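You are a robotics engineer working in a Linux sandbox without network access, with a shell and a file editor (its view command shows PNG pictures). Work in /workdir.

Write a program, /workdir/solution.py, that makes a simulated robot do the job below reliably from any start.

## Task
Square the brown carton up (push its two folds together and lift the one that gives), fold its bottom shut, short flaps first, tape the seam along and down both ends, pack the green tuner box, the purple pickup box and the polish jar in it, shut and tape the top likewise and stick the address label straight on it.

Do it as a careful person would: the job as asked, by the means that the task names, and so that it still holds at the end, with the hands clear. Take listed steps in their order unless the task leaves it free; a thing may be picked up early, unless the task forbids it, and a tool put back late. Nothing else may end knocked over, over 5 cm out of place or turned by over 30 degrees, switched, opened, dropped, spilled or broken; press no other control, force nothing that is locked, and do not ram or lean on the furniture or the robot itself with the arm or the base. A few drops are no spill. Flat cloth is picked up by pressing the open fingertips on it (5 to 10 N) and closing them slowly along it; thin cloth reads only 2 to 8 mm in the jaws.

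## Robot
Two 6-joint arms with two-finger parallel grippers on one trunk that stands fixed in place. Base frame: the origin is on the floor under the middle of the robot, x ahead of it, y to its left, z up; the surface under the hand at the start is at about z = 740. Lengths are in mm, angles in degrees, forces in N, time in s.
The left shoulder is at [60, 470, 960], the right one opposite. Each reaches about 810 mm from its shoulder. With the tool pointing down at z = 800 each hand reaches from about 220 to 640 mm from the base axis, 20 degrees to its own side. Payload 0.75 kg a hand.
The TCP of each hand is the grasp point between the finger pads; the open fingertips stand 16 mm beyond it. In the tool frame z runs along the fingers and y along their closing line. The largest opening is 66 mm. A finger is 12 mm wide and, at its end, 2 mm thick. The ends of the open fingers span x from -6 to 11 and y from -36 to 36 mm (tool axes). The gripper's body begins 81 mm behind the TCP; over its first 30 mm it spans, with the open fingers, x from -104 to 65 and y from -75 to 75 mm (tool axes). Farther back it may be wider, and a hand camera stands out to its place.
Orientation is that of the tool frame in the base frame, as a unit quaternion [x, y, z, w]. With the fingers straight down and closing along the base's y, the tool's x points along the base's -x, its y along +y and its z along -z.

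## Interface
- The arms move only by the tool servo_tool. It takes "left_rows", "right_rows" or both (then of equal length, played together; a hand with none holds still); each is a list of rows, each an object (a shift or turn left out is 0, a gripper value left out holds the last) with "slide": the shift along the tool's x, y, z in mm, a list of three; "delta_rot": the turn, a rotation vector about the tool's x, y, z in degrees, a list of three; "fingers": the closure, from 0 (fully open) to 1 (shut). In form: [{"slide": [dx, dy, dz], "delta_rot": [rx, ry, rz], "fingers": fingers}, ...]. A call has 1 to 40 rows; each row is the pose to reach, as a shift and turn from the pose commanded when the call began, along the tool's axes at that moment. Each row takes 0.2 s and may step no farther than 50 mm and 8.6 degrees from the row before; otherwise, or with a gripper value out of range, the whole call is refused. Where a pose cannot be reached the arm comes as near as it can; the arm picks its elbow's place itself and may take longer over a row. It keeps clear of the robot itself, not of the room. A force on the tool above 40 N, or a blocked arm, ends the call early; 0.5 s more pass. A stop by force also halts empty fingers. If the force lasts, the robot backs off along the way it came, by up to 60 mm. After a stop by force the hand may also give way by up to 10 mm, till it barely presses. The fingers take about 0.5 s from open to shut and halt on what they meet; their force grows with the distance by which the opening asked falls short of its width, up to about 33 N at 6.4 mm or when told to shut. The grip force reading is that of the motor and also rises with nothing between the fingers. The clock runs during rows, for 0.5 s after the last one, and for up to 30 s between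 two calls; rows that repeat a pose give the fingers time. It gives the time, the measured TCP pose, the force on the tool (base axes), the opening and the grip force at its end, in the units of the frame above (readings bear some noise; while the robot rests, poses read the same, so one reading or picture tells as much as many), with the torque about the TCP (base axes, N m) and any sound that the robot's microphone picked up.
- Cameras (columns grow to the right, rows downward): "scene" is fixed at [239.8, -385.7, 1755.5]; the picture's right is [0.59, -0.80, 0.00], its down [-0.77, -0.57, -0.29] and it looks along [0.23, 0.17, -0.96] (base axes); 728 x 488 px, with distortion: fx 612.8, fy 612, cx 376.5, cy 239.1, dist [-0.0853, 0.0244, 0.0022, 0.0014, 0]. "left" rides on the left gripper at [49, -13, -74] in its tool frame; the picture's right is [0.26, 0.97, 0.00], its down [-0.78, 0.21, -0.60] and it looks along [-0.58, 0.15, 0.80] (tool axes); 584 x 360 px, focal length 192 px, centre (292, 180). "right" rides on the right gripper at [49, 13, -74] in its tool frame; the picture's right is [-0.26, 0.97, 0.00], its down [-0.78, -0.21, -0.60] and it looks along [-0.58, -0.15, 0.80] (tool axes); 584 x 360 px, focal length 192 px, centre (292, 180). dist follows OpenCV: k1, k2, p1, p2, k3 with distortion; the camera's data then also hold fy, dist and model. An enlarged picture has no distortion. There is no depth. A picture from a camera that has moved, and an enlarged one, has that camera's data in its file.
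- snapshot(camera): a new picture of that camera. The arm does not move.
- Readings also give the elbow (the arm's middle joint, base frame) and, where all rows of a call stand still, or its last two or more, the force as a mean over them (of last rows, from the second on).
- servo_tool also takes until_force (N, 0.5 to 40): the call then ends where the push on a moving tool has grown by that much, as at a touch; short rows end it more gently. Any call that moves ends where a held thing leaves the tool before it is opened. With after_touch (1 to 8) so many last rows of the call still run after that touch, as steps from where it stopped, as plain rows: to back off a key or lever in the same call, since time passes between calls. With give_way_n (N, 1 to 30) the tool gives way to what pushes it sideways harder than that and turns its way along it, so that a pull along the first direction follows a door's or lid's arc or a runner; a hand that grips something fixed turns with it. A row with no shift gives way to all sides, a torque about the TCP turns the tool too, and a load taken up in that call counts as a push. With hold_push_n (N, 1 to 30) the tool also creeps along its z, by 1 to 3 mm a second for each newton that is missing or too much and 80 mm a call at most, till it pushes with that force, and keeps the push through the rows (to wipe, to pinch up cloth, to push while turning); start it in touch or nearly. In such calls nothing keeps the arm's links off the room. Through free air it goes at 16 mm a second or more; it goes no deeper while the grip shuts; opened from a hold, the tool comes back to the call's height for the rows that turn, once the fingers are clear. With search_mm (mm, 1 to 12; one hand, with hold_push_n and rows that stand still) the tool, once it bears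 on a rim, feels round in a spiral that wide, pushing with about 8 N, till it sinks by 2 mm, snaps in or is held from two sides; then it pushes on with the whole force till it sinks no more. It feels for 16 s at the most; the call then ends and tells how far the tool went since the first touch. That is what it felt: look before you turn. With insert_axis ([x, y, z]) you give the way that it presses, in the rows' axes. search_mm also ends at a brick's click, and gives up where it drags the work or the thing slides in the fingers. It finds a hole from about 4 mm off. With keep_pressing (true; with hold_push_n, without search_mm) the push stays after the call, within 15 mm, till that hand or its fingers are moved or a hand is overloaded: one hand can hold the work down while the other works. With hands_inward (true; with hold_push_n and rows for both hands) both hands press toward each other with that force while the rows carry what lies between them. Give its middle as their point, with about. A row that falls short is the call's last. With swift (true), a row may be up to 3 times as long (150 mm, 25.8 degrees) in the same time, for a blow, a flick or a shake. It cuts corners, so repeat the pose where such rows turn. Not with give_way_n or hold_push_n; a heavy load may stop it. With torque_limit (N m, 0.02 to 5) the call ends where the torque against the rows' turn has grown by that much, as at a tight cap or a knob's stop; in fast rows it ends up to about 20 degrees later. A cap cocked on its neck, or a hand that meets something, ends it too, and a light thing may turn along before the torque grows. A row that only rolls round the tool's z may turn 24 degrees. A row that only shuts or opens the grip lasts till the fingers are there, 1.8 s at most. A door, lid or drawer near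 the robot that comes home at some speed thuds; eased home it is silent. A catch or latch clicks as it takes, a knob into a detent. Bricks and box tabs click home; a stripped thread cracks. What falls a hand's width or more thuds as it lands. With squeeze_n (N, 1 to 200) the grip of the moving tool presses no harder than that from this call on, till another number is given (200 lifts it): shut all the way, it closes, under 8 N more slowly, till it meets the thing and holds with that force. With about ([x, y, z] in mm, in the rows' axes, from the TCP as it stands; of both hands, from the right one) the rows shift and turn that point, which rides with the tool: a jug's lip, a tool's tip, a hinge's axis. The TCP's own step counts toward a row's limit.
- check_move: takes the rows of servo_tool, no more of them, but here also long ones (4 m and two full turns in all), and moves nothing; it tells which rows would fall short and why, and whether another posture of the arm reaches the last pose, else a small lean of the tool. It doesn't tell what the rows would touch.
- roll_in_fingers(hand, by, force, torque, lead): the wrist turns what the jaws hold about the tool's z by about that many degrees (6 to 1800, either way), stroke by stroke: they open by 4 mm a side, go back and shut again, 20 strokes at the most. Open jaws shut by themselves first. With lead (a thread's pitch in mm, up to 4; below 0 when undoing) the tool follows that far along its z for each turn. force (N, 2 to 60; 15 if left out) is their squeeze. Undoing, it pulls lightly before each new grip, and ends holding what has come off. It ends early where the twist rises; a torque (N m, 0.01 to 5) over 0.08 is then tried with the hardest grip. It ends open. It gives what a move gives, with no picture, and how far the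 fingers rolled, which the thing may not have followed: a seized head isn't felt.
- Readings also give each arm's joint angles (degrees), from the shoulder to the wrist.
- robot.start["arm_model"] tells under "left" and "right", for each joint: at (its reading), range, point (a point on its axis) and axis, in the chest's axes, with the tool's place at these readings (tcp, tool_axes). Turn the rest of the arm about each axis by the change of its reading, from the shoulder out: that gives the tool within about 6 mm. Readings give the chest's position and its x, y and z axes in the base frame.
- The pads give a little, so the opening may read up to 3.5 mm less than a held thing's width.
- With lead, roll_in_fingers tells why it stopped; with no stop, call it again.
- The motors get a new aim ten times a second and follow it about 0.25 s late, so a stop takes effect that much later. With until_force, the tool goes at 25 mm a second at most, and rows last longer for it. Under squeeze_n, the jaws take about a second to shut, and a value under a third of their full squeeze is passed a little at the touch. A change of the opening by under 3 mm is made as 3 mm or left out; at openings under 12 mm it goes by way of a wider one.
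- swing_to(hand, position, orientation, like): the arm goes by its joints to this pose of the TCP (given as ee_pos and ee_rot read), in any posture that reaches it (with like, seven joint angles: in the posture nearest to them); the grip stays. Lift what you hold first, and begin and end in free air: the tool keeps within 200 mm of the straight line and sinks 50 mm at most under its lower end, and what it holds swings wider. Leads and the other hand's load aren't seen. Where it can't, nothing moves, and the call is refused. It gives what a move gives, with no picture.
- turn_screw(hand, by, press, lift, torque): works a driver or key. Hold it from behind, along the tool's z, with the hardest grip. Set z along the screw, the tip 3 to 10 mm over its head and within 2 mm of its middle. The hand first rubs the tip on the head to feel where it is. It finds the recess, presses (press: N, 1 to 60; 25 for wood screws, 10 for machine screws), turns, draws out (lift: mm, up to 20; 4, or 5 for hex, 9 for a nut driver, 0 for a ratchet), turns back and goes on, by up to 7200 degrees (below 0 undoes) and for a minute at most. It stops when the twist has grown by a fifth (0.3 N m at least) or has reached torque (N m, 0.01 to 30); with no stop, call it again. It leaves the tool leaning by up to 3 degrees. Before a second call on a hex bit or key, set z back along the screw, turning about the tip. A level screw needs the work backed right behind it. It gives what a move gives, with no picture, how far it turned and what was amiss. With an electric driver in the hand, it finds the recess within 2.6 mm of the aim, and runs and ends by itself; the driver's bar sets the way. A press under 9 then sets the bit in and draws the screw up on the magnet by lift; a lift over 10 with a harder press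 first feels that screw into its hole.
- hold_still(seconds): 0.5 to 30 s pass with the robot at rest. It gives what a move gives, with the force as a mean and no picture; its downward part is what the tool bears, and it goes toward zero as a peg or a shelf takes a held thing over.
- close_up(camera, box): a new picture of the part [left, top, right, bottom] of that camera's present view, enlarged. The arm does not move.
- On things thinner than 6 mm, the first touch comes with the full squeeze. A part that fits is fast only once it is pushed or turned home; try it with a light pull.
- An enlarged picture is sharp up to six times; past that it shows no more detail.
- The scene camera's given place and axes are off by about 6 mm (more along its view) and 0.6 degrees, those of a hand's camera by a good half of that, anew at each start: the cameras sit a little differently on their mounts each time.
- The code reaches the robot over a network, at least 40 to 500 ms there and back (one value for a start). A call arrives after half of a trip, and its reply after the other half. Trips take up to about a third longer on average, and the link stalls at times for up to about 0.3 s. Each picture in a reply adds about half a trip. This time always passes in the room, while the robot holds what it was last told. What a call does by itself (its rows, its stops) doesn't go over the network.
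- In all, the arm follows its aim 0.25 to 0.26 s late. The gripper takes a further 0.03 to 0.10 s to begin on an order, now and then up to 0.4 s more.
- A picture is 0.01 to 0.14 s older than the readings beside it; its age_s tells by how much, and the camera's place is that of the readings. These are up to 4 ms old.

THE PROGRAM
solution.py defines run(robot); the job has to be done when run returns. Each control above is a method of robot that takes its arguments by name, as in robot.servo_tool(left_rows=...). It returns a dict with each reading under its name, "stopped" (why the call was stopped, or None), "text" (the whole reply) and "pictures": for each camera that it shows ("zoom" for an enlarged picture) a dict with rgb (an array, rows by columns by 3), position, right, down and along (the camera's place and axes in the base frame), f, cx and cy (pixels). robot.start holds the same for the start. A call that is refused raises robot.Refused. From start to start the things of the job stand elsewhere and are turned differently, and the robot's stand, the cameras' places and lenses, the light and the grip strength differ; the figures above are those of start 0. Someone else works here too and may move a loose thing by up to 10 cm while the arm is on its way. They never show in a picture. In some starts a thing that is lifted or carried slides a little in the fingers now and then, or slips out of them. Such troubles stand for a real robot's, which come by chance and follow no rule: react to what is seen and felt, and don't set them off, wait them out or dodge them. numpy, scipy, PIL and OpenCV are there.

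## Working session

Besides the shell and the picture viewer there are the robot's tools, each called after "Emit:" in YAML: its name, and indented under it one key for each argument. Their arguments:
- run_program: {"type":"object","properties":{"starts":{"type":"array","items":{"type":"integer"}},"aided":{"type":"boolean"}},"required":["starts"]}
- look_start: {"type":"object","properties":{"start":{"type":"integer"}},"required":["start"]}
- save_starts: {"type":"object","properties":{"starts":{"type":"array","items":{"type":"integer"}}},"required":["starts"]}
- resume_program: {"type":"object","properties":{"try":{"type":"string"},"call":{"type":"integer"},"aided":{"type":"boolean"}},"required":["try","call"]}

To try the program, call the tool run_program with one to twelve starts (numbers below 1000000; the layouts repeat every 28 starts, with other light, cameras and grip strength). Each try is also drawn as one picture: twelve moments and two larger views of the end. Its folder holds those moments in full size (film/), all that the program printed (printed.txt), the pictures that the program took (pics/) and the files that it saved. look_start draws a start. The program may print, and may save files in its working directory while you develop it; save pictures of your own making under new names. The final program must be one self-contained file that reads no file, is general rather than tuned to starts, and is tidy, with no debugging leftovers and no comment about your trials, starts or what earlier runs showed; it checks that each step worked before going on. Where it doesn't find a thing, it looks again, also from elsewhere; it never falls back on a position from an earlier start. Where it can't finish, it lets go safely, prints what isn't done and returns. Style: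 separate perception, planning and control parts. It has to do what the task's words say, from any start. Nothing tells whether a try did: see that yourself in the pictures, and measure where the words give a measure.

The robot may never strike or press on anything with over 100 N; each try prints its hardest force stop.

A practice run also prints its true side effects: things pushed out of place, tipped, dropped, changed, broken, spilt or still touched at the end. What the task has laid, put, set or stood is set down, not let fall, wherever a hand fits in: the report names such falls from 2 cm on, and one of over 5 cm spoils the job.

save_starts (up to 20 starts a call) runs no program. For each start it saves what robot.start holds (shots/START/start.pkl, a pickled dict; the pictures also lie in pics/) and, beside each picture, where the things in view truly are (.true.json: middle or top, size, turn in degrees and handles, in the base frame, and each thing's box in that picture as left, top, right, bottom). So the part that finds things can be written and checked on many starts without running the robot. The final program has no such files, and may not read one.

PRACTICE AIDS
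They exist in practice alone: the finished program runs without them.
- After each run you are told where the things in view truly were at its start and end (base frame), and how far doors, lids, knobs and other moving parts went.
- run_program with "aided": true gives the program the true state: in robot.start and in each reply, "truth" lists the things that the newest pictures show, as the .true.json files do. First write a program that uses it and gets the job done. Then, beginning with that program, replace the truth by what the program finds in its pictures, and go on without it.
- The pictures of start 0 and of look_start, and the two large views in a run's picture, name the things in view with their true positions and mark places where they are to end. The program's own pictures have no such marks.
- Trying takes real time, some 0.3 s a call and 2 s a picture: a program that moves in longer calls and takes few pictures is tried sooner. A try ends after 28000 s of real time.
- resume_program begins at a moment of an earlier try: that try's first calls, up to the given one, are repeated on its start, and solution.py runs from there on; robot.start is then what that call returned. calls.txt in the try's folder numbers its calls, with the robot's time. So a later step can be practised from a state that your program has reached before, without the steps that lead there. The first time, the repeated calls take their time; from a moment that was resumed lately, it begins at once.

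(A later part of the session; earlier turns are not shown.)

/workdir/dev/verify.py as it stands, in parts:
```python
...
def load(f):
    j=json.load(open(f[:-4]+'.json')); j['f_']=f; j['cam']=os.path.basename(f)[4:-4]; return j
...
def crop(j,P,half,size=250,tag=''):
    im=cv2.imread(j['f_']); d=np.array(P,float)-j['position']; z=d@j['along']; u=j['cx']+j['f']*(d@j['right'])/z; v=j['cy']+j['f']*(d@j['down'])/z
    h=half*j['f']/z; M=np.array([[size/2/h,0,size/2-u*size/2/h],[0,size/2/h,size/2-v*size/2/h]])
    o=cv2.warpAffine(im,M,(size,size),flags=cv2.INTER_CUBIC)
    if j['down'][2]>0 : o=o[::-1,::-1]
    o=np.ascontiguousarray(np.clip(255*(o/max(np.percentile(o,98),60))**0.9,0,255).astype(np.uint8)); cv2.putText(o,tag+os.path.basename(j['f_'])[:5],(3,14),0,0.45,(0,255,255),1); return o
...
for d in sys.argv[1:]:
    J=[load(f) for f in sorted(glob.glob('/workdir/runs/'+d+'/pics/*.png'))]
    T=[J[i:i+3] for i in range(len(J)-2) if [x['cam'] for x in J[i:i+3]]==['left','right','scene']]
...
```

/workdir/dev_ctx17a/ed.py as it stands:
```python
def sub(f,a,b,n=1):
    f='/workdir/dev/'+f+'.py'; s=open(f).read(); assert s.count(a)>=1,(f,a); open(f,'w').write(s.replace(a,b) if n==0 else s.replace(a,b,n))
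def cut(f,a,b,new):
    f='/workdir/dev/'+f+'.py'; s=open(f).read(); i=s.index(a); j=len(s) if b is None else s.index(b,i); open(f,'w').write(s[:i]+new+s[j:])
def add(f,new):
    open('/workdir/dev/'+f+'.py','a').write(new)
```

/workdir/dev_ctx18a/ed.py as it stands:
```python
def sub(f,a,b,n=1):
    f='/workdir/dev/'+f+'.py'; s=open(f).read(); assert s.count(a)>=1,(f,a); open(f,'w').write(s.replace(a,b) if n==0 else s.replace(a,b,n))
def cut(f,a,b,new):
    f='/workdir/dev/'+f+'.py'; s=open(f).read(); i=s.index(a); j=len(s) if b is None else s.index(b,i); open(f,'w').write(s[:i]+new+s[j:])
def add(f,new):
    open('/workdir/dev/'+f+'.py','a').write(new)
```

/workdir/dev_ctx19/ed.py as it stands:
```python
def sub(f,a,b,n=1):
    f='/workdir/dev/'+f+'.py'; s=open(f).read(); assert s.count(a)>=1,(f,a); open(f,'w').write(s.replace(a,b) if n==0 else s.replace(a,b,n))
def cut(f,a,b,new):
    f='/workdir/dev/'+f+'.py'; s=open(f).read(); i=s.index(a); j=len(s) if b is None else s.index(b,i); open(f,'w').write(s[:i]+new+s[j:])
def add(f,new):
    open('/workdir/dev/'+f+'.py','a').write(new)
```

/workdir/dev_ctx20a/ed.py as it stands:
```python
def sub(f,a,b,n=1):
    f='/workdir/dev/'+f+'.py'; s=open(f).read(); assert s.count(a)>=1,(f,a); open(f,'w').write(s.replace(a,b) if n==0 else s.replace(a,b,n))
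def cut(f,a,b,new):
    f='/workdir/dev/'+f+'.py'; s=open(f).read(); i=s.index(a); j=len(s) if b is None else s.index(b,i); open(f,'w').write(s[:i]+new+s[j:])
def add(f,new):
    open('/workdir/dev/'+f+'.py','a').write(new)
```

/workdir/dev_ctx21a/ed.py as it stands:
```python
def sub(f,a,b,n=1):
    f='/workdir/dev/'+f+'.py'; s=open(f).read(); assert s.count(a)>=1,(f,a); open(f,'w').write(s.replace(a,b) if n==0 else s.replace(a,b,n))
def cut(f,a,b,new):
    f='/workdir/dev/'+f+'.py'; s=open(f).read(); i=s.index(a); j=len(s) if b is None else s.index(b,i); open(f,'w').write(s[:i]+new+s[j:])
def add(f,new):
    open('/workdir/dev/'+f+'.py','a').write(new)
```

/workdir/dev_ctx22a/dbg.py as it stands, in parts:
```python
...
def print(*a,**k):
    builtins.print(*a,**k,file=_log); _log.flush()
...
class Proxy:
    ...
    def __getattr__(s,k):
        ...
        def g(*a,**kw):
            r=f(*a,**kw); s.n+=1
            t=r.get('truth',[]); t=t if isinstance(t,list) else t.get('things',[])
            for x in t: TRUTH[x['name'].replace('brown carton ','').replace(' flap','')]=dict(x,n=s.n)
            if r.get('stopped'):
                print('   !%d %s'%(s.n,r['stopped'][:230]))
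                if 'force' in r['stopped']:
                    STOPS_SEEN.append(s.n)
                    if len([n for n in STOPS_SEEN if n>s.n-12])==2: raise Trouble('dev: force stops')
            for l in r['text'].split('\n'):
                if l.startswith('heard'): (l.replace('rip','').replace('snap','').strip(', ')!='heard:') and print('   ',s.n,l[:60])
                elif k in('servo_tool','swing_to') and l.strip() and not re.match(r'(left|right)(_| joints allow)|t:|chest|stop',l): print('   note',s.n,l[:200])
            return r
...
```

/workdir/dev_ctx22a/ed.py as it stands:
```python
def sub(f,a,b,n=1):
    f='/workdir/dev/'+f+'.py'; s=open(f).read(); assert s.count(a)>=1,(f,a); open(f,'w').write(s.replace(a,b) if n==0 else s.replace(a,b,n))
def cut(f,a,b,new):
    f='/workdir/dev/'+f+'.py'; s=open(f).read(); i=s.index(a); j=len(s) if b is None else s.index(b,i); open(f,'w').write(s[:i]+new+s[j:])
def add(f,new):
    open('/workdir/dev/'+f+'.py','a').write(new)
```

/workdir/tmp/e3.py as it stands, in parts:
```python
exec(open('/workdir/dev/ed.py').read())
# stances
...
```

View /workdir/tmp/m.jpg

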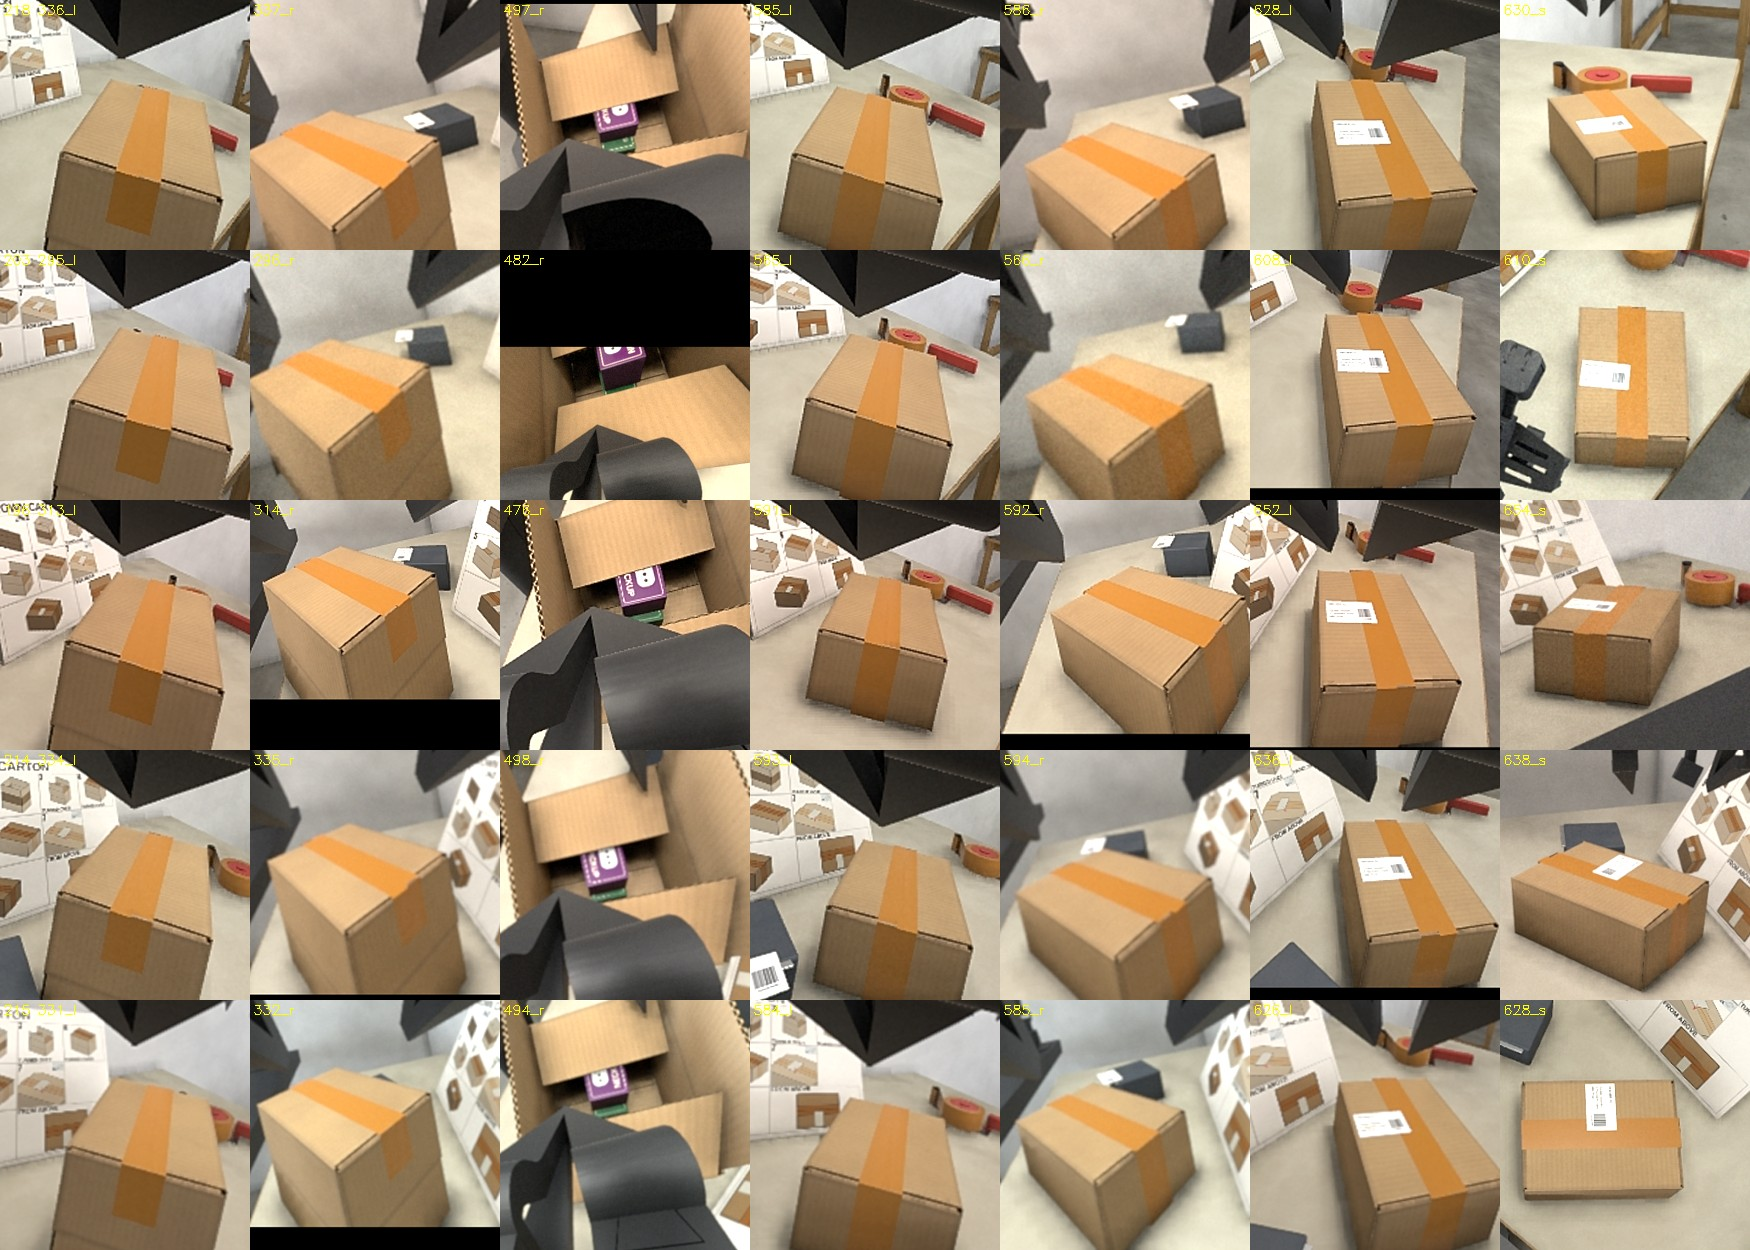

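```bash
cd /workdir; python3 dev/verify.py 104_start208 104_start216 104_start205 104_start202 104_start220; grep -n "PACKING" dev/plan.py
```

```text
104_start208 ['320', '575']
104_start216 ['330', '585']
104_start205 ['369', '620']
104_start202 ['311', '572']
104_start220 ['307', '554']
472:PACKING = {'polish jar': -58, 'green tuner box': 48, 'purple pickup box': 48}
```

View /workdir/tmp/m.jpg

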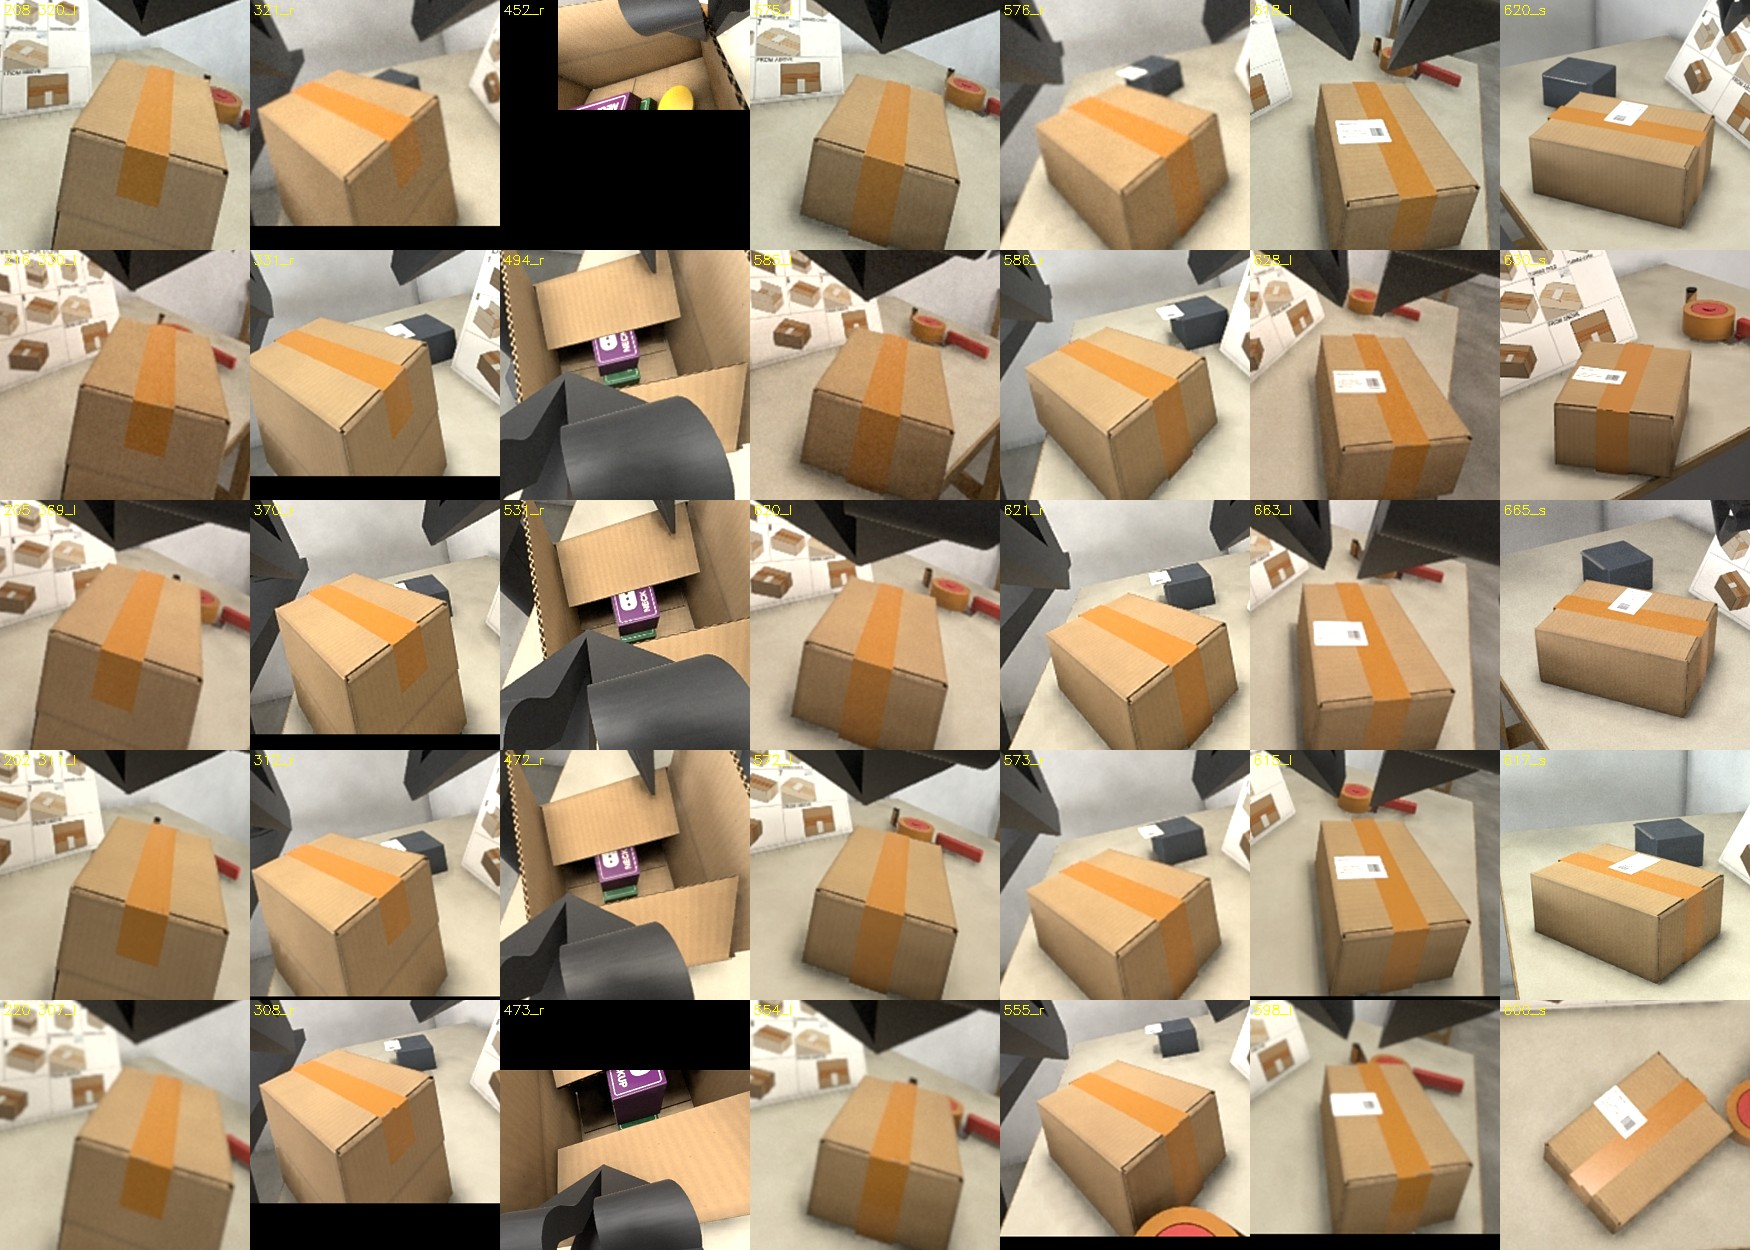

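```bash
cd /workdir; cat > dev/jar.py <<'E'
import sys
args=sys.argv[1:]; sys.argv=['x']; exec(open('/workdir/dev/verify.py').read().split('rows=[]')[0])
ims=[]
for d in args:
    J=[load(f) for f in sorted(glob.glob('/workdir/runs/'+d+'/pics/*.png'))]
    N=int(os.path.basename(J[-1]['f_'])[:3])
    def score(j):
        c=cv2.imread(j['f_']).astype(float)+6; B,G,R=c[...,0],c[...,1],c[...,2]
        return min(((G/B>2.6)&(R/G<1.35)&(G>50)).sum(),4*((G/R>1.3)&(G>25)).sum(),((B/G>1.25)&(R/G>1.1)&(B>25)).sum())
    C=[j for j in J if j['cam']=='right' and int(os.path.basename(j['f_'])[:3])>N-215 and j['position'][0]>300 and -380<j['position'][1]<-60 and j['along'][2]<-0.55]
    j=max(C,key=score); im=cv2.resize(cv2.imread(j['f_']),(350,216),interpolation=cv2.INTER_AREA); im=np.ascontiguousarray((255*(im/255.)**0.7).astype(np.uint8))
    cv2.putText(im,d[-3:]+' '+os.path.basename(j['f_'])[:3],(3,210),0,0.5,(0,255,255),1); ims.append(im)
ims+=[0*ims[0]]*(-len(ims)%5)
cv2.imwrite('/workdir/tmp/m.jpg',np.vstack([np.hstack(ims[i:i+5]) for i in range(0,len(ims),5)]))
E
python3 dev/jar.py $(cd runs; ls -d 104_*); grep -v "servo_tool$\|snapshot$\|swing_to$" runs/104_*/calls.txt | cut -c1-260
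```

```text
(no output)
```

View /workdir/tmp/m.jpg

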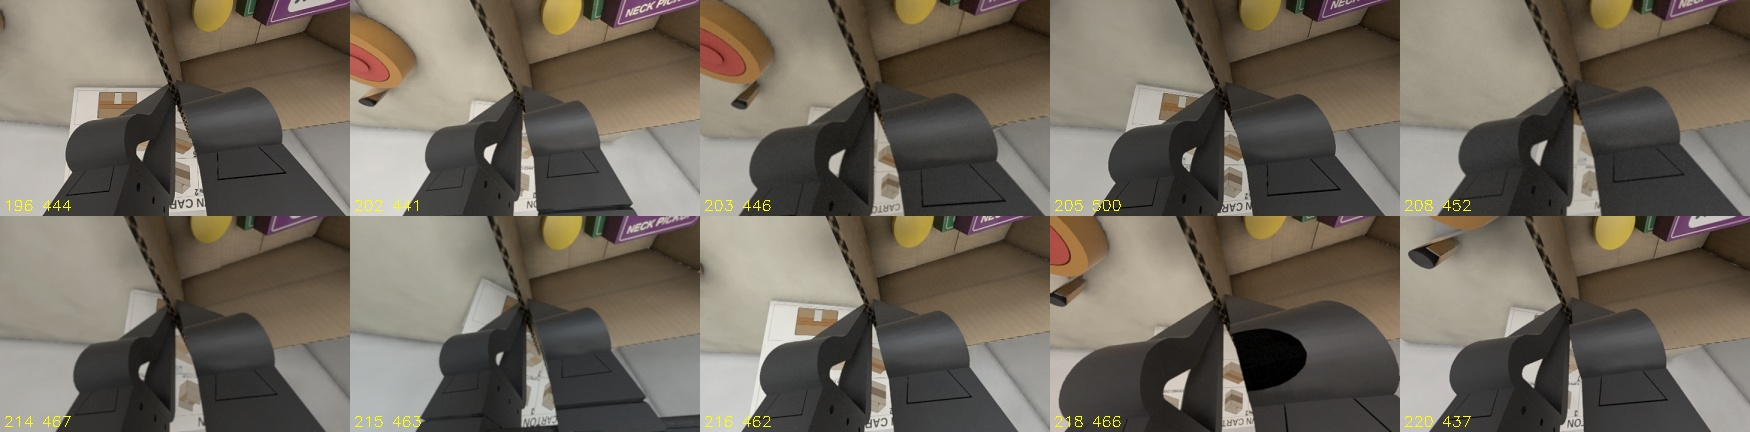

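```bash
cd /workdir; python3 - <<'E'
exec(open('/workdir/dev/ed.py').read())
sub('dbg',"if len([n for n in STOPS_SEEN if n>s.n-12])==2: raise","if len([n for n in STOPS_SEEN if n>s.n-12])==4: raise")
sub('dbg',"print('   !%d %s'%(s.n,r['stopped'][:230]))","print('   !%d %s'%(s.n,r['stopped'][:230]),'<',' '.join(f.name for f in traceback.extract_stack()[::-1][2:8] if f.name not in('g','_d','drive','play','move')))")
E
./all.sh >/dev/null; cat all.sh; python3 -c "compile(open('solution.py').read(),'s','exec')"
```

```text
#!/bin/bash
./mk.py survey,clear_table,square_up,stand_up,close_flaps,tape,turn_over,pack,close_flaps,tape,label "$@"; ./names.py | grep -E "UNDEF|unknown attrs: \{"
```

Emit:
run_program:
  starts: [225,226,227,228,229,232,234,235,237,238,239,240]
  aided: true

```text
start 225: the program ran to its end; ended at 1261 s after 647 calls; force stops 0; side effects: none; picture: runs/105_start225/film.png
truly, at the start (base frame, mm): brown carton middle [399.0, -238.0, 742.0], turned -98.0 degrees; green tuner box middle [456.0, 12.0, 757.0], turned -131.0 degrees; brown carton inside top [355.0, -232.0, 828.0], turned -98.0 degrees; purple pickup box middle [336.0, 195.0, 759.0], turned -15.0 degrees; polish jar middle [333.0, 73.0, 761.0], turned 33.0 degrees; address label middle [569.0, 10.0, 815.0], turned -71.0 degrees; brown carton back wall middle [375.0, -406.0, 752.0], turned to 178.0 degrees (shut 90.0, open 0.0); brown carton back bottom flap middle [282.0, -393.0, 752.0], turned to 0.0 degrees (shut 90.0, open 0.0); brown carton front bottom flap middle [306.0, -225.0, 742.0], turned to 0.0 degrees (shut 90.0, open 0.0); brown carton left wall middle [404.0, -203.0, 749.0], turned to 2.0 degrees (shut 90.0, open 0.0); brown carton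 left bottom flap middle [314.0, -191.0, 749.0], turned to 0.0 degrees (shut 90.0, open 0.0); brown carton back top flap middle [468.0, -419.0, 752.0], turned to 0.0 degrees (shut 90.0, open 0.0); brown carton front top flap middle [492.0, -251.0, 742.0], turned to 0.0 degrees (shut 90.0, open 0.0); brown carton left top flap middle [493.0, -216.0, 749.0], turned to 0.0 degrees (shut 90.0, open 0.0); label feeder middle [625.0, 30.0, 777.0], turned -71.0 degrees
truly, at the end (base frame, mm): brown carton middle [512.0, -166.0, 792.0], turned -55.0 degrees; address label middle [468.0, -180.0, 845.0], turned -144.0 degrees; brown carton left top flap middle [396.0, -151.0, 839.0], turned to 90.0 degrees (shut 90.0, open 0.0); brown carton right top flap middle [485.0, -280.0, 839.0], turned to 90.0 degrees (shut 90.0, open 0.0); brown carton left wall middle [371.0, -115.0, 792.0], turned to 89.7 degrees (shut 90.0, open 0.0); brown carton back top flap middle [405.0, -241.0, 843.0], turned to 90.0 degrees (shut 90.0, open 0.0); brown carton right wall middle [510.0, -316.0, 792.0], turned to 89.7 degrees (shut 90.0, open 0.0); brown carton front top flap middle [476.0, -190.0, 843.0], turned to 90.2 degrees (shut 90.0, open 0.0); red tape gun middle [520.0, -611.0, 769.0], turned -8.0 degrees; brown carton back wall middle [369.0, -265.0, 792.0], turned to 90.3 degrees (shut 90.0, open 0.0); label feeder middle [625.0, 30.0, 777.0], turned -71.0 degrees
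truly, parts that move: brown carton back wall turns from 90 (shut) to 0 (open) degrees: 178 at the start, 45 to 178 on the way, 90.3 at the end; brown carton back bottom flap turns from 90 (shut) to 0 (open) degrees: 0 at the start, -1.4 to 90.3 on the way, 90 at the end; brown carton front bottom flap turns from 90 (shut) to 0 (open) degrees: 0 at the start, -0.9 to 90.3 on the way, 90 at the end; brown carton left wall turns from 90 (shut) to 0 (open) degrees: 2 at the start, 2 to 135 on the way, 89.7 at the end; brown carton left bottom flap turns from 90 (shut) to 0 (open) degrees: 0 at the start, -1 to 113.7 on the way, 89.7 at the end; brown carton back top flap turns from 90 (shut) to 0 (open) degrees: 0 at the start, -0.6 to 90.3 on the way, 90 at the end; brown carton front top flap turns from 90 (shut) to 0 (open) degrees: 0 at the start, -0.3 to 90.3 on the way, 90.2 at the end; brown carton left top flap turns from 90 (shut) to 0 (open) degrees: 0 at the start, -1.7 to 102.5 on the way, 90 at the end

start 226: the program ran to its end; ended at 1089 s after 634 calls; force stops 0; side effects: none; picture: runs/105_start226/film.png
truly, at the start (base frame, mm): brown carton middle [445.0, -165.0, 742.0], turned -90.0 degrees; green tuner box middle [472.0, 33.0, 757.0], turned -90.0 degrees; brown carton inside top [400.0, -165.0, 828.0], turned -90.0 degrees; purple pickup box middle [332.0, 174.0, 759.0], turned 177.0 degrees; polish jar middle [329.0, 263.0, 761.0], turned 124.0 degrees; address label middle [516.0, 75.0, 815.0], turned -90.0 degrees; brown carton front bottom flap middle [351.0, -165.0, 742.0], turned to 0.0 degrees (shut 90.0, open 0.0); brown carton left bottom flap middle [355.0, -130.0, 749.0], turned to 0.0 degrees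 (shut 90.0, open 0.0); brown carton back bottom flap middle [351.0, -335.0, 752.0], turned to 0.0 degrees (shut 90.0, open 0.0); brown carton left wall middle [445.0, -130.0, 749.0], turned to 2.0 degrees (shut 90.0, open 0.0); brown carton back wall middle [445.0, -335.0, 752.0], turned to 178.0 degrees (shut 90.0, open 0.0); brown carton right bottom flap middle [355.0, -370.0, 745.0], turned to -0.0 degrees (shut 90.0, open 0.0); brown carton right wall middle [445.0, -370.0, 745.0], turned to 2.0 degrees (shut 90.0, open 0.0); brown carton front top flap middle [539.0, -165.0, 742.0], turned to 0.0 degrees (shut 90.0, open 0.0); brown carton left top flap middle [535.0, -130.0, 749.0], turned to 0.0 degrees (shut 90.0, open 0.0); brown carton back top flap middle [539.0, -335.0, 752.0], turned to 0.0 degrees (shut 90.0, open 0.0)
truly, at the end (base frame, mm): brown carton middle [511.0, -170.0, 792.0], turned -53.0 degrees; address label middle [468.0, -189.0, 845.0], turned -143.0 degrees; brown carton left top flap middle [396.0, -160.0, 839.0], turned to 89.9 degrees (shut 90.0, open 0.0); red tape gun middle [479.0, -589.0, 769.0], turned 6.0 degrees; brown carton right top flap middle [489.0, -287.0, 839.0], turned to 89.9 degrees (shut 90.0, open 0.0); brown carton left wall middle [369.0, -126.0, 792.0], turned to 88.6 degrees (shut 90.0, open 0.0); brown carton back top flap middle [409.0, -251.0, 843.0], turned to 89.9 degrees (shut 90.0, open 0.0); brown carton front top flap middle [476.0, -196.0, 843.0], turned to 90.2 degrees (shut 90.0, open 0.0); label feeder middle [575.0, 76.0, 777.0], turned -91.0 degrees; brown carton right wall middle [516.0, -321.0, 792.0], turned to 88.6 degrees (shut 90.0, open 0.0); brown carton back wall middle [375.0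, -277.0, 792.0], turned to 91.4 degrees (shut 90.0, open 0.0); brown carton back bottom flap middle [409.0, -251.0, 742.0], turned to 90.0 degrees (shut 90.0, open 0.0)
truly, parts that move: brown carton front bottom flap turns from 90 (shut) to 0 (open) degrees: 0 at the start, -1.2 to 90.3 on the way, 90 at the end; brown carton left bottom flap turns from 90 (shut) to 0 (open) degrees: 0 at the start, -1.6 to 112.3 on the way, 89.7 at the end; brown carton back bottom flap turns from 90 (shut) to 0 (open) degrees: 0 at the start, -3 to 90.3 on the way, 90 at the end; brown carton left wall turns from 90 (shut) to 0 (open) degrees: 2 at the start, 2 to 135 on the way, 88.6 at the end; brown carton back wall turns from 90 (shut) to 0 (open) degrees: 178 at the start, 45 to 178 on the way, 91.4 at the end; brown carton right bottom flap turns from 90 (shut) to 0 (open) degrees: -0 at the start, -1.2 to 105.9 on the way, 89.7 at the end; brown carton right wall turns from 90 (shut) to 0 (open) degrees: 2 at the start, 2 to 135 on the way, 88.6 at the end; brown carton front top flap turns from 90 (shut) to 0 (open) degrees: 0 at the start, -1.4 to 90.3 on the way, 90.2 at the end

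start 227: the program ran to its end; ended at 1044 s after 581 calls; force stops 0; side effects: none; picture: runs/105_start227/film.png
truly, at the start (base frame, mm): green tuner box middle [468.0, 283.0, 757.0], turned 149.0 degrees; brown carton inside top [410.0, -222.0, 828.0], turned -81.0 degrees; purple pickup box middle [445.0, 6.0, 759.0], turned -87.0 degrees; polish jar middle [442.0, 155.0, 761.0], turned -9.0 degrees; address label middle [507.0, 65.0, 815.0], turned -72.0 degrees; brown carton left bottom flap middle [360.0, -194.0, 749.0], turned to 0.0 degrees (shut 90.0, open 0.0); brown carton front bottom flap middle [362.0, -229.0, 742.0], turned to 0.0 degrees (shut 90.0, open 0.0); brown carton left wall middle [449.0, -180.0, 749.0], turned to 2.0 degrees (shut 90.0, open 0.0); brown carton back bottom flap middle [387.0, -397.0, 752.0], turned to 0.0 degrees (shut 90.0, open 0.0); brown carton back wall middle [480.0, -383.0, 752.0], turned to 178.0 degrees (shut 90.0, open 0.0); brown carton right bottom flap middle [397.0, -431.0, 745.0], turned to -0.0 degrees (shut 90.0, open 0.0); brown carton left top flap middle [538.0, -167.0, 749.0], turned to 0.0 degrees (shut 90.0, open 0.0); brown carton front top flap middle [547.0, -201.0, 742.0], turned to 0.0 degrees (shut 90.0, open 0.0); brown carton right wall middle [485.0, -418.0, 745.0], turned to 2.0 degrees (shut 90.0, open 0.0); brown carton back top flap middle [573.0, -369.0, 752.0], turned to 0.0 degrees (shut 90.0, open 0.0); brown carton right top flap middle [574.0, -404.0, 745.0], turned to -0.0 degrees (shut 90.0, open 0.0)
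truly, at the end (base frame, mm): brown carton middle [516.0, -165.0, 792.0], turned -48.0 degrees; address label middle [507.0, 65.0, 815.0], turned -72.0 degrees; brown carton left top flap middle [402.0, -166.0, 839.0], turned to 90.0 degrees (shut 90.0, open 0.0); brown carton front top flap middle [484.0, -194.0, 843.0], turned to 90.2 degrees (shut 90.0, open 0.0); brown carton left wall middle [372.0, -135.0, 792.0], turned to 87.7 degrees (shut 90.0, open 0.0); brown carton back top flap middle [423.0, -257.0, 843.0], turned to 89.9 degrees (shut 90.0, open 0.0); brown carton front bottom flap middle [484.0, -194.0, 742.0], turned to 90.0 degrees (shut 90.0, open 0.0); brown carton right top flap middle [505.0, -285.0, 839.0], turned to 90.0 degrees (shut 90.0, open 0.0); brown carton back wall middle [391.0, -286.0, 792.0], turned to 92.3 degrees (shut 90.0, open 0.0); brown carton back bottom flap middle [423.0, -257.0, 742.0], turned to 90.0 degrees (shut 90.0, open 0.0); label feeder middle [564.0, 83.0, 777.0], turned -72.0 degrees; brown carton right bottom flap middle [505.0, -285.0, 745.0], turned to 89.7 degrees (shut 90.0, open 0.0); brown carton right wall middle [535.0, -316.0, 792.0], turned to 87.7 degrees (shut 90.0, open 0.0); leaflet middle [812.0, -166.0, 873.0], turned -92.0 degrees
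truly, parts that move: brown carton left bottom flap turns from 90 (shut) to 0 (open) degrees: 0 at the start, 0 to 110.1 on the way, 89.7 at the end; brown carton front bottom flap turns from 90 (shut) to 0 (open) degrees: 0 at the start, -2 to 90.3 on the way, 90 at the end; brown carton left wall turns from 90 (shut) to 0 (open) degrees: 2 at the start, 2 to 135 on the way, 87.7 at the end; brown carton back bottom flap turns from 90 (shut) to 0 (open) degrees: 0 at the start, -1.1 to 90.3 on the way, 90 at the end; brown carton back wall turns from 90 (shut) to 0 (open) degrees: 178 at the start, 45 to 178 on the way, 92.3 at the end; brown carton right bottom flap turns from 90 (shut) to 0 (open) degrees: -0 at the start, -1.3 to 109.7 on the way, 89.7 at the end; brown carton left top flap turns from 90 (shut) to 0 (open) degrees: 0 at the start, 0 to 102.5 on the way, 90 at the end; brown carton front top flap turns from 90 (shut) to 0 (open) degrees: 0 at the start, -4.1 to 90.3 on the way, 90.2 at the end
FAILED tape Trouble('no way to reach the tape gun')

start 228: the program ran to its end; ended at 1259 s after 636 calls; force stops 0; side effects: none; picture: runs/105_start228/film.png
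truly, at the start (base frame, mm): brown carton middle [445.0, -115.0, 742.0], turned -90.0 degrees; green tuner box middle [444.0, 108.0, 757.0], turned 102.0 degrees; brown carton inside top [400.0, -115.0, 828.0], turned -90.0 degrees; purple pickup box middle [332.0, 126.0, 759.0], turned 155.0 degrees; polish jar middle [353.0, 249.0, 761.0], turned -56.0 degrees; address label middle [516.0, 125.0, 815.0], turned -90.0 degrees; brown carton front bottom flap middle [351.0, -115.0, 742.0], turned to 0.0 degrees (shut 90.0, open 0.0); brown carton left bottom flap middle [355.0, -80.0, 749.0], turned to 0.0 degrees (shut 90.0, open 0.0); brown carton back bottom flap middle [351.0, -285.0, 752.0], turned to 0.0 degrees (shut 90.0, open 0.0); brown carton left wall middle [445.0, -80.0, 749.0], turned to 2.0 degrees (shut 90.0, open 0.0); brown carton back wall middle [445.0, -285.0, 752.0], turned to 178.0 degrees (shut 90.0, open 0.0); label feeder middle [576.0, 125.0, 777.0], turned -90.0 degrees; brown carton left top flap middle [535.0, -80.0, 749.0], turned to 0.0 degrees (shut 90.0, open 0.0); brown carton front top flap middle [539.0, -115.0, 742.0], turned to 0.0 degrees (shut 90.0, open 0.0); brown carton back top flap middle [539.0, -285.0, 752.0], turned to 0.0 degrees (shut 90.0, open 0.0)
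truly, at the end (base frame, mm): brown carton middle [500.0, -151.0, 792.0], turned -55.0 degrees; address label middle [453.0, -167.0, 845.0], turned -146.0 degrees; brown carton left top flap middle [384.0, -137.0, 839.0], turned to 90.0 degrees (shut 90.0, open 0.0); red tape gun middle [482.0, -543.0, 769.0], turned 8.0 degrees; brown carton right top flap middle [475.0, -266.0, 839.0], turned to 90.0 degrees (shut 90.0, open 0.0); brown carton left wall middle [359.0, -102.0, 792.0], turned to 89.5 degrees (shut 90.0, open 0.0); brown carton back top flap middle [395.0, -227.0, 843.0], turned to 90.0 degrees (shut 90.0, open 0.0); brown carton front top flap middle [465.0, -176.0, 843.0], turned to 90.3 degrees (shut 90.0, open 0.0); brown carton right wall middle [500.0, -301.0, 792.0], turned to 89.5 degrees (shut 90.0, open 0.0); label feeder middle [576.0, 125.0, 777.0], turned -90.0 degrees; brown carton back wall middle [359.0, -252.0, 792.0], turned to 90.5 degrees (shut 90.0, open 0.0)
truly, parts that move: brown carton front bottom flap turns from 90 (shut) to 0 (open) degrees: 0 at the start, -1.5 to 90.3 on the way, 90 at the end; brown carton left bottom flap turns from 90 (shut) to 0 (open) degrees: 0 at the start, -0.4 to 118 on the way, 89.7 at the end; brown carton back bottom flap turns from 90 (shut) to 0 (open) degrees: 0 at the start, -1.1 to 90.3 on the way, 90 at the end; brown carton left wall turns from 90 (shut) to 0 (open) degrees: 2 at the start, 2 to 135 on the way, 89.5 at the end; brown carton back wall turns from 90 (shut) to 0 (open) degrees: 178 at the start, 45 to 178 on the way, 90.5 at the end; brown carton left top flap turns from 90 (shut) to 0 (open) degrees: 0 at the start, -1.3 to 102.5 on the way, 90 at the end; brown carton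 front top flap turns from 90 (shut) to 0 (open) degrees: 0 at the start, -0.7 to 90.3 on the way, 90.3 at the end; brown carton back top flap turns from 90 (shut) to 0 (open) degrees: 0 at the start, -3.4 to 90.3 on the way, 90 at the end

start 229: the program ran to its end; ended at 1113 s after 599 calls; force stops 0; side effects: none; picture: runs/105_start229/film.png
truly, at the start (base frame, mm): brown carton middle [491.0, -69.0, 742.0], turned -85.0 degrees; green tuner box middle [544.0, 180.0, 757.0], turned -90.0 degrees; brown carton inside top [447.0, -73.0, 828.0], turned -85.0 degrees; purple pickup box middle [436.0, 156.0, 759.0], turned -22.0 degrees; polish jar middle [483.0, 323.0, 761.0], turned -119.0 degrees; address label middle [605.0, 246.0, 815.0], turned -111.0 degrees; brown carton front bottom flap middle [398.0, -77.0, 742.0], turned to 0.0 degrees (shut 90.0, open 0.0); brown carton left bottom flap middle [399.0, -42.0, 749.0], turned to 0.0 degrees (shut 90.0, open 0.0); brown carton back bottom flap middle [412.0, -246.0, 752.0], turned to 0.0 degrees (shut 90.0, open 0.0); brown carton left wall middle [488.0, -34.0, 749.0], turned to 2.0 degrees (shut 90.0, open 0.0); brown carton right bottom flap middle [418.0, -281.0, 745.0], turned to -0.0 degrees (shut 90.0, open 0.0); brown carton back wall middle [505.0, -239.0, 752.0], turned to 178.0 degrees (shut 90.0, open 0.0); label feeder middle [661.0, 224.0, 777.0], turned -111.0 degrees; brown carton right wall middle [508.0, -274.0, 745.0], turned to 2.0 degrees (shut 90.0, open 0.0); brown carton left top flap middle [578.0, -27.0, 749.0], turned to 0.0 degrees (shut 90.0, open 0.0); brown carton front top flap middle [585.0, -62.0, 742.0], turned to 0.0 degrees (shut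 90.0, open 0.0)
truly, at the end (base frame, mm): brown carton middle [495.0, -173.0, 792.0], turned -57.0 degrees; address label middle [448.0, -186.0, 845.0], turned -146.0 degrees; brown carton left top flap middle [379.0, -153.0, 839.0], turned to 90.0 degrees (shut 90.0, open 0.0); brown carton right top flap middle [464.0, -285.0, 839.0], turned to 90.0 degrees (shut 90.0, open 0.0); brown carton left wall middle [355.0, -117.0, 792.0], turned to 90.5 degrees (shut 90.0, open 0.0); brown carton back top flap middle [384.0, -242.0, 843.0], turned to 90.0 degrees (shut 90.0, open 0.0); brown carton right wall middle [487.0, -322.0, 792.0], turned to 90.5 degrees (shut 90.0, open 0.0); brown carton front top flap middle [459.0, -196.0, 843.0], turned to 90.2 degrees (shut 90.0, open 0.0); brown carton back wall middle [348.0, -266.0, 792.0], turned to 89.5 degrees (shut 90.0, open 0.0); red tape gun middle [588.0, -435.0, 769.0], turned 18.0 degrees; brown carton back bottom flap middle [384.0, -242.0, 742.0], turned to 90.0 degrees (shut 90.0, open 0.0)
truly, parts that move: brown carton front bottom flap turns from 90 (shut) to 0 (open) degrees: 0 at the start, -0.7 to 90.3 on the way, 90 at the end; brown carton left bottom flap turns from 90 (shut) to 0 (open) degrees: 0 at the start, -0.4 to 112.9 on the way, 89.7 at the end; brown carton back bottom flap turns from 90 (shut) to 0 (open) degrees: 0 at the start, -1.4 to 90.3 on the way, 90 at the end; brown carton left wall turns from 90 (shut) to 0 (open) degrees: 2 at the start, 2 to 135 on the way, 90.5 at the end; brown carton right bottom flap turns from 90 (shut) to 0 (open) degrees: -0 at the start, -1.5 to 109.6 on the way, 89.7 at the end; brown carton back wall turns from 90 (shut) to 0 (open) degrees: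 178 at the start, 45 to 178 on the way, 89.5 at the end; brown carton right wall turns from 90 (shut) to 0 (open) degrees: 2 at the start, 2 to 135 on the way, 90.5 at the end; brown carton left top flap turns from 90 (shut) to 0 (open) degrees: 0 at the start, 0 to 102.5 on the way, 90 at the end

start 232: the program ran to its end; ended at 537 s after 302 calls; force stops 0; side effects: pc pickup is still touched; pc tuners is still touched; pc polish is still touched; picture: runs/105_start232/film.png
truly, at the start (base frame, mm): green tuner box middle [472.0, 218.0, 757.0], turned 71.0 degrees; brown carton inside top [465.0, -136.0, 828.0], turned -95.0 degrees; purple pickup box middle [409.0, 39.0, 759.0], turned 17.0 degrees; polish jar middle [367.0, 316.0, 761.0], turned -13.0 degrees; address label middle [566.0, 125.0, 815.0], turned -90.0 degrees; brown carton left bottom flap middle [422.0, -98.0, 749.0], turned to 0.0 degrees (shut 90.0, open 0.0); brown carton front bottom flap middle [416.0, -132.0, 742.0], turned to 0.0 degrees (shut 90.0, open 0.0); brown carton left wall middle [512.0, -105.0, 749.0], turned to 2.0 degrees (shut 90.0, open 0.0); brown carton back bottom flap middle [402.0, -302.0, 752.0], turned to 0.0 degrees (shut 90.0, open 0.0); brown carton right bottom flap middle [403.0, -337.0, 745.0], turned to -0.0 degrees (shut 90.0, open 0.0); brown carton back wall middle [495.0, -309.0, 752.0], turned to 178.0 degrees (shut 90.0, open 0.0); brown carton left top flap middle [602.0, -112.0, 749.0], turned to 0.0 degrees (shut 90.0, open 0.0); brown carton front top flap middle [603.0, -148.0, 742.0], turned to 0.0 degrees (shut 90.0, open 0.0); brown carton right wall middle [492.0, -345.0, 745.0], turned to 2.0 degrees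 (shut 90.0, open 0.0); brown carton back top flap middle [589.0, -317.0, 752.0], turned to 0.0 degrees (shut 90.0, open 0.0); label feeder middle [626.0, 125.0, 777.0], turned -90.0 degrees
truly, at the end (base frame, mm): brown carton middle [293.0, -231.0, 876.0], turned -64.0 degrees; brown carton inside top [371.0, -193.0, 921.0], turned -64.0 degrees; purple pickup box middle [13.0, 86.0, 852.0], turned -1.0 degrees; polish jar middle [13.0, 1.0, 854.0], turned -13.0 degrees; address label middle [566.0, 125.0, 815.0], turned -90.0 degrees; brown carton back bottom flap middle [408.0, -169.0, 927.0], turned to 90.3 degrees (shut 90.0, open 0.0); brown carton left bottom flap middle [337.0, -119.0, 923.0], turned to 90.0 degrees (shut 90.0, open 0.0); brown carton back wall middle [447.0, -150.0, 876.0], turned to 88.3 degrees (shut 90.0, open 0.0); brown carton front bottom flap middle [332.0, -212.0, 927.0], turned to 90.2 degrees (shut 90.0, open 0.0); brown carton left wall middle [317.0, -81.0, 876.0], turned to 91.7 degrees (shut 90.0, open 0.0); brown carton right bottom flap middle [404.0, -261.0, 923.0], turned to 90.0 degrees (shut 90.0, open 0.0); brown carton back top flap middle [446.0, -150.0, 783.0], turned to 2.0 degrees (shut 90.0, open 0.0); brown carton right wall middle [424.0, -300.0, 876.0], turned to 91.7 degrees (shut 90.0, open 0.0); brown carton front top flap middle [294.0, -231.0, 783.0], turned to 0.2 degrees (shut 90.0, open 0.0); brown carton right top flap middle [424.0, -300.0, 787.0], turned to -0.0 degrees (shut 90.0, open 0.0); label feeder middle [626.0, 125.0, 777.0], turned -90.0 degrees
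truly, parts that move: brown carton left bottom flap turns from 90 (shut) to 0 (open) degrees: 0 at the start, -0.4 to 115.5 on the way, 90 at the end; brown carton front bottom flap turns from 90 (shut) to 0 (open) degrees: 0 at the start, -0.7 to 90.3 on the way, 90.2 at the end; brown carton left wall turns from 90 (shut) to 0 (open) degrees: 2 at the start, 2 to 135 on the way, 91.7 at the end; brown carton back bottom flap turns from 90 (shut) to 0 (open) degrees: 0 at the start, -1.3 to 90.3 on the way, 90.3 at the end; brown carton right bottom flap turns from 90 (shut) to 0 (open) degrees: -0 at the start, -1.1 to 114 on the way, 90 at the end; brown carton back wall turns from 90 (shut) to 0 (open) degrees: 178 at the start, 45 to 178 on the way, 88.3 at the end; brown carton left top flap turns from 90 (shut) to 0 (open) degrees: 0 at the start, 0 to 0.7 on the way, 0.7 at the end; brown carton front top flap turns from 90 (shut) to 0 (open) degrees: 0 at the start, -0.5 to 2.3 on the way, 0.2 at the end
FAILED tape Trouble('the tape gun is not to be seen')

start 234: the program ran to its end; ended at 1064 s after 620 calls; force stops 0; side effects: none; picture: runs/105_start234/film.png
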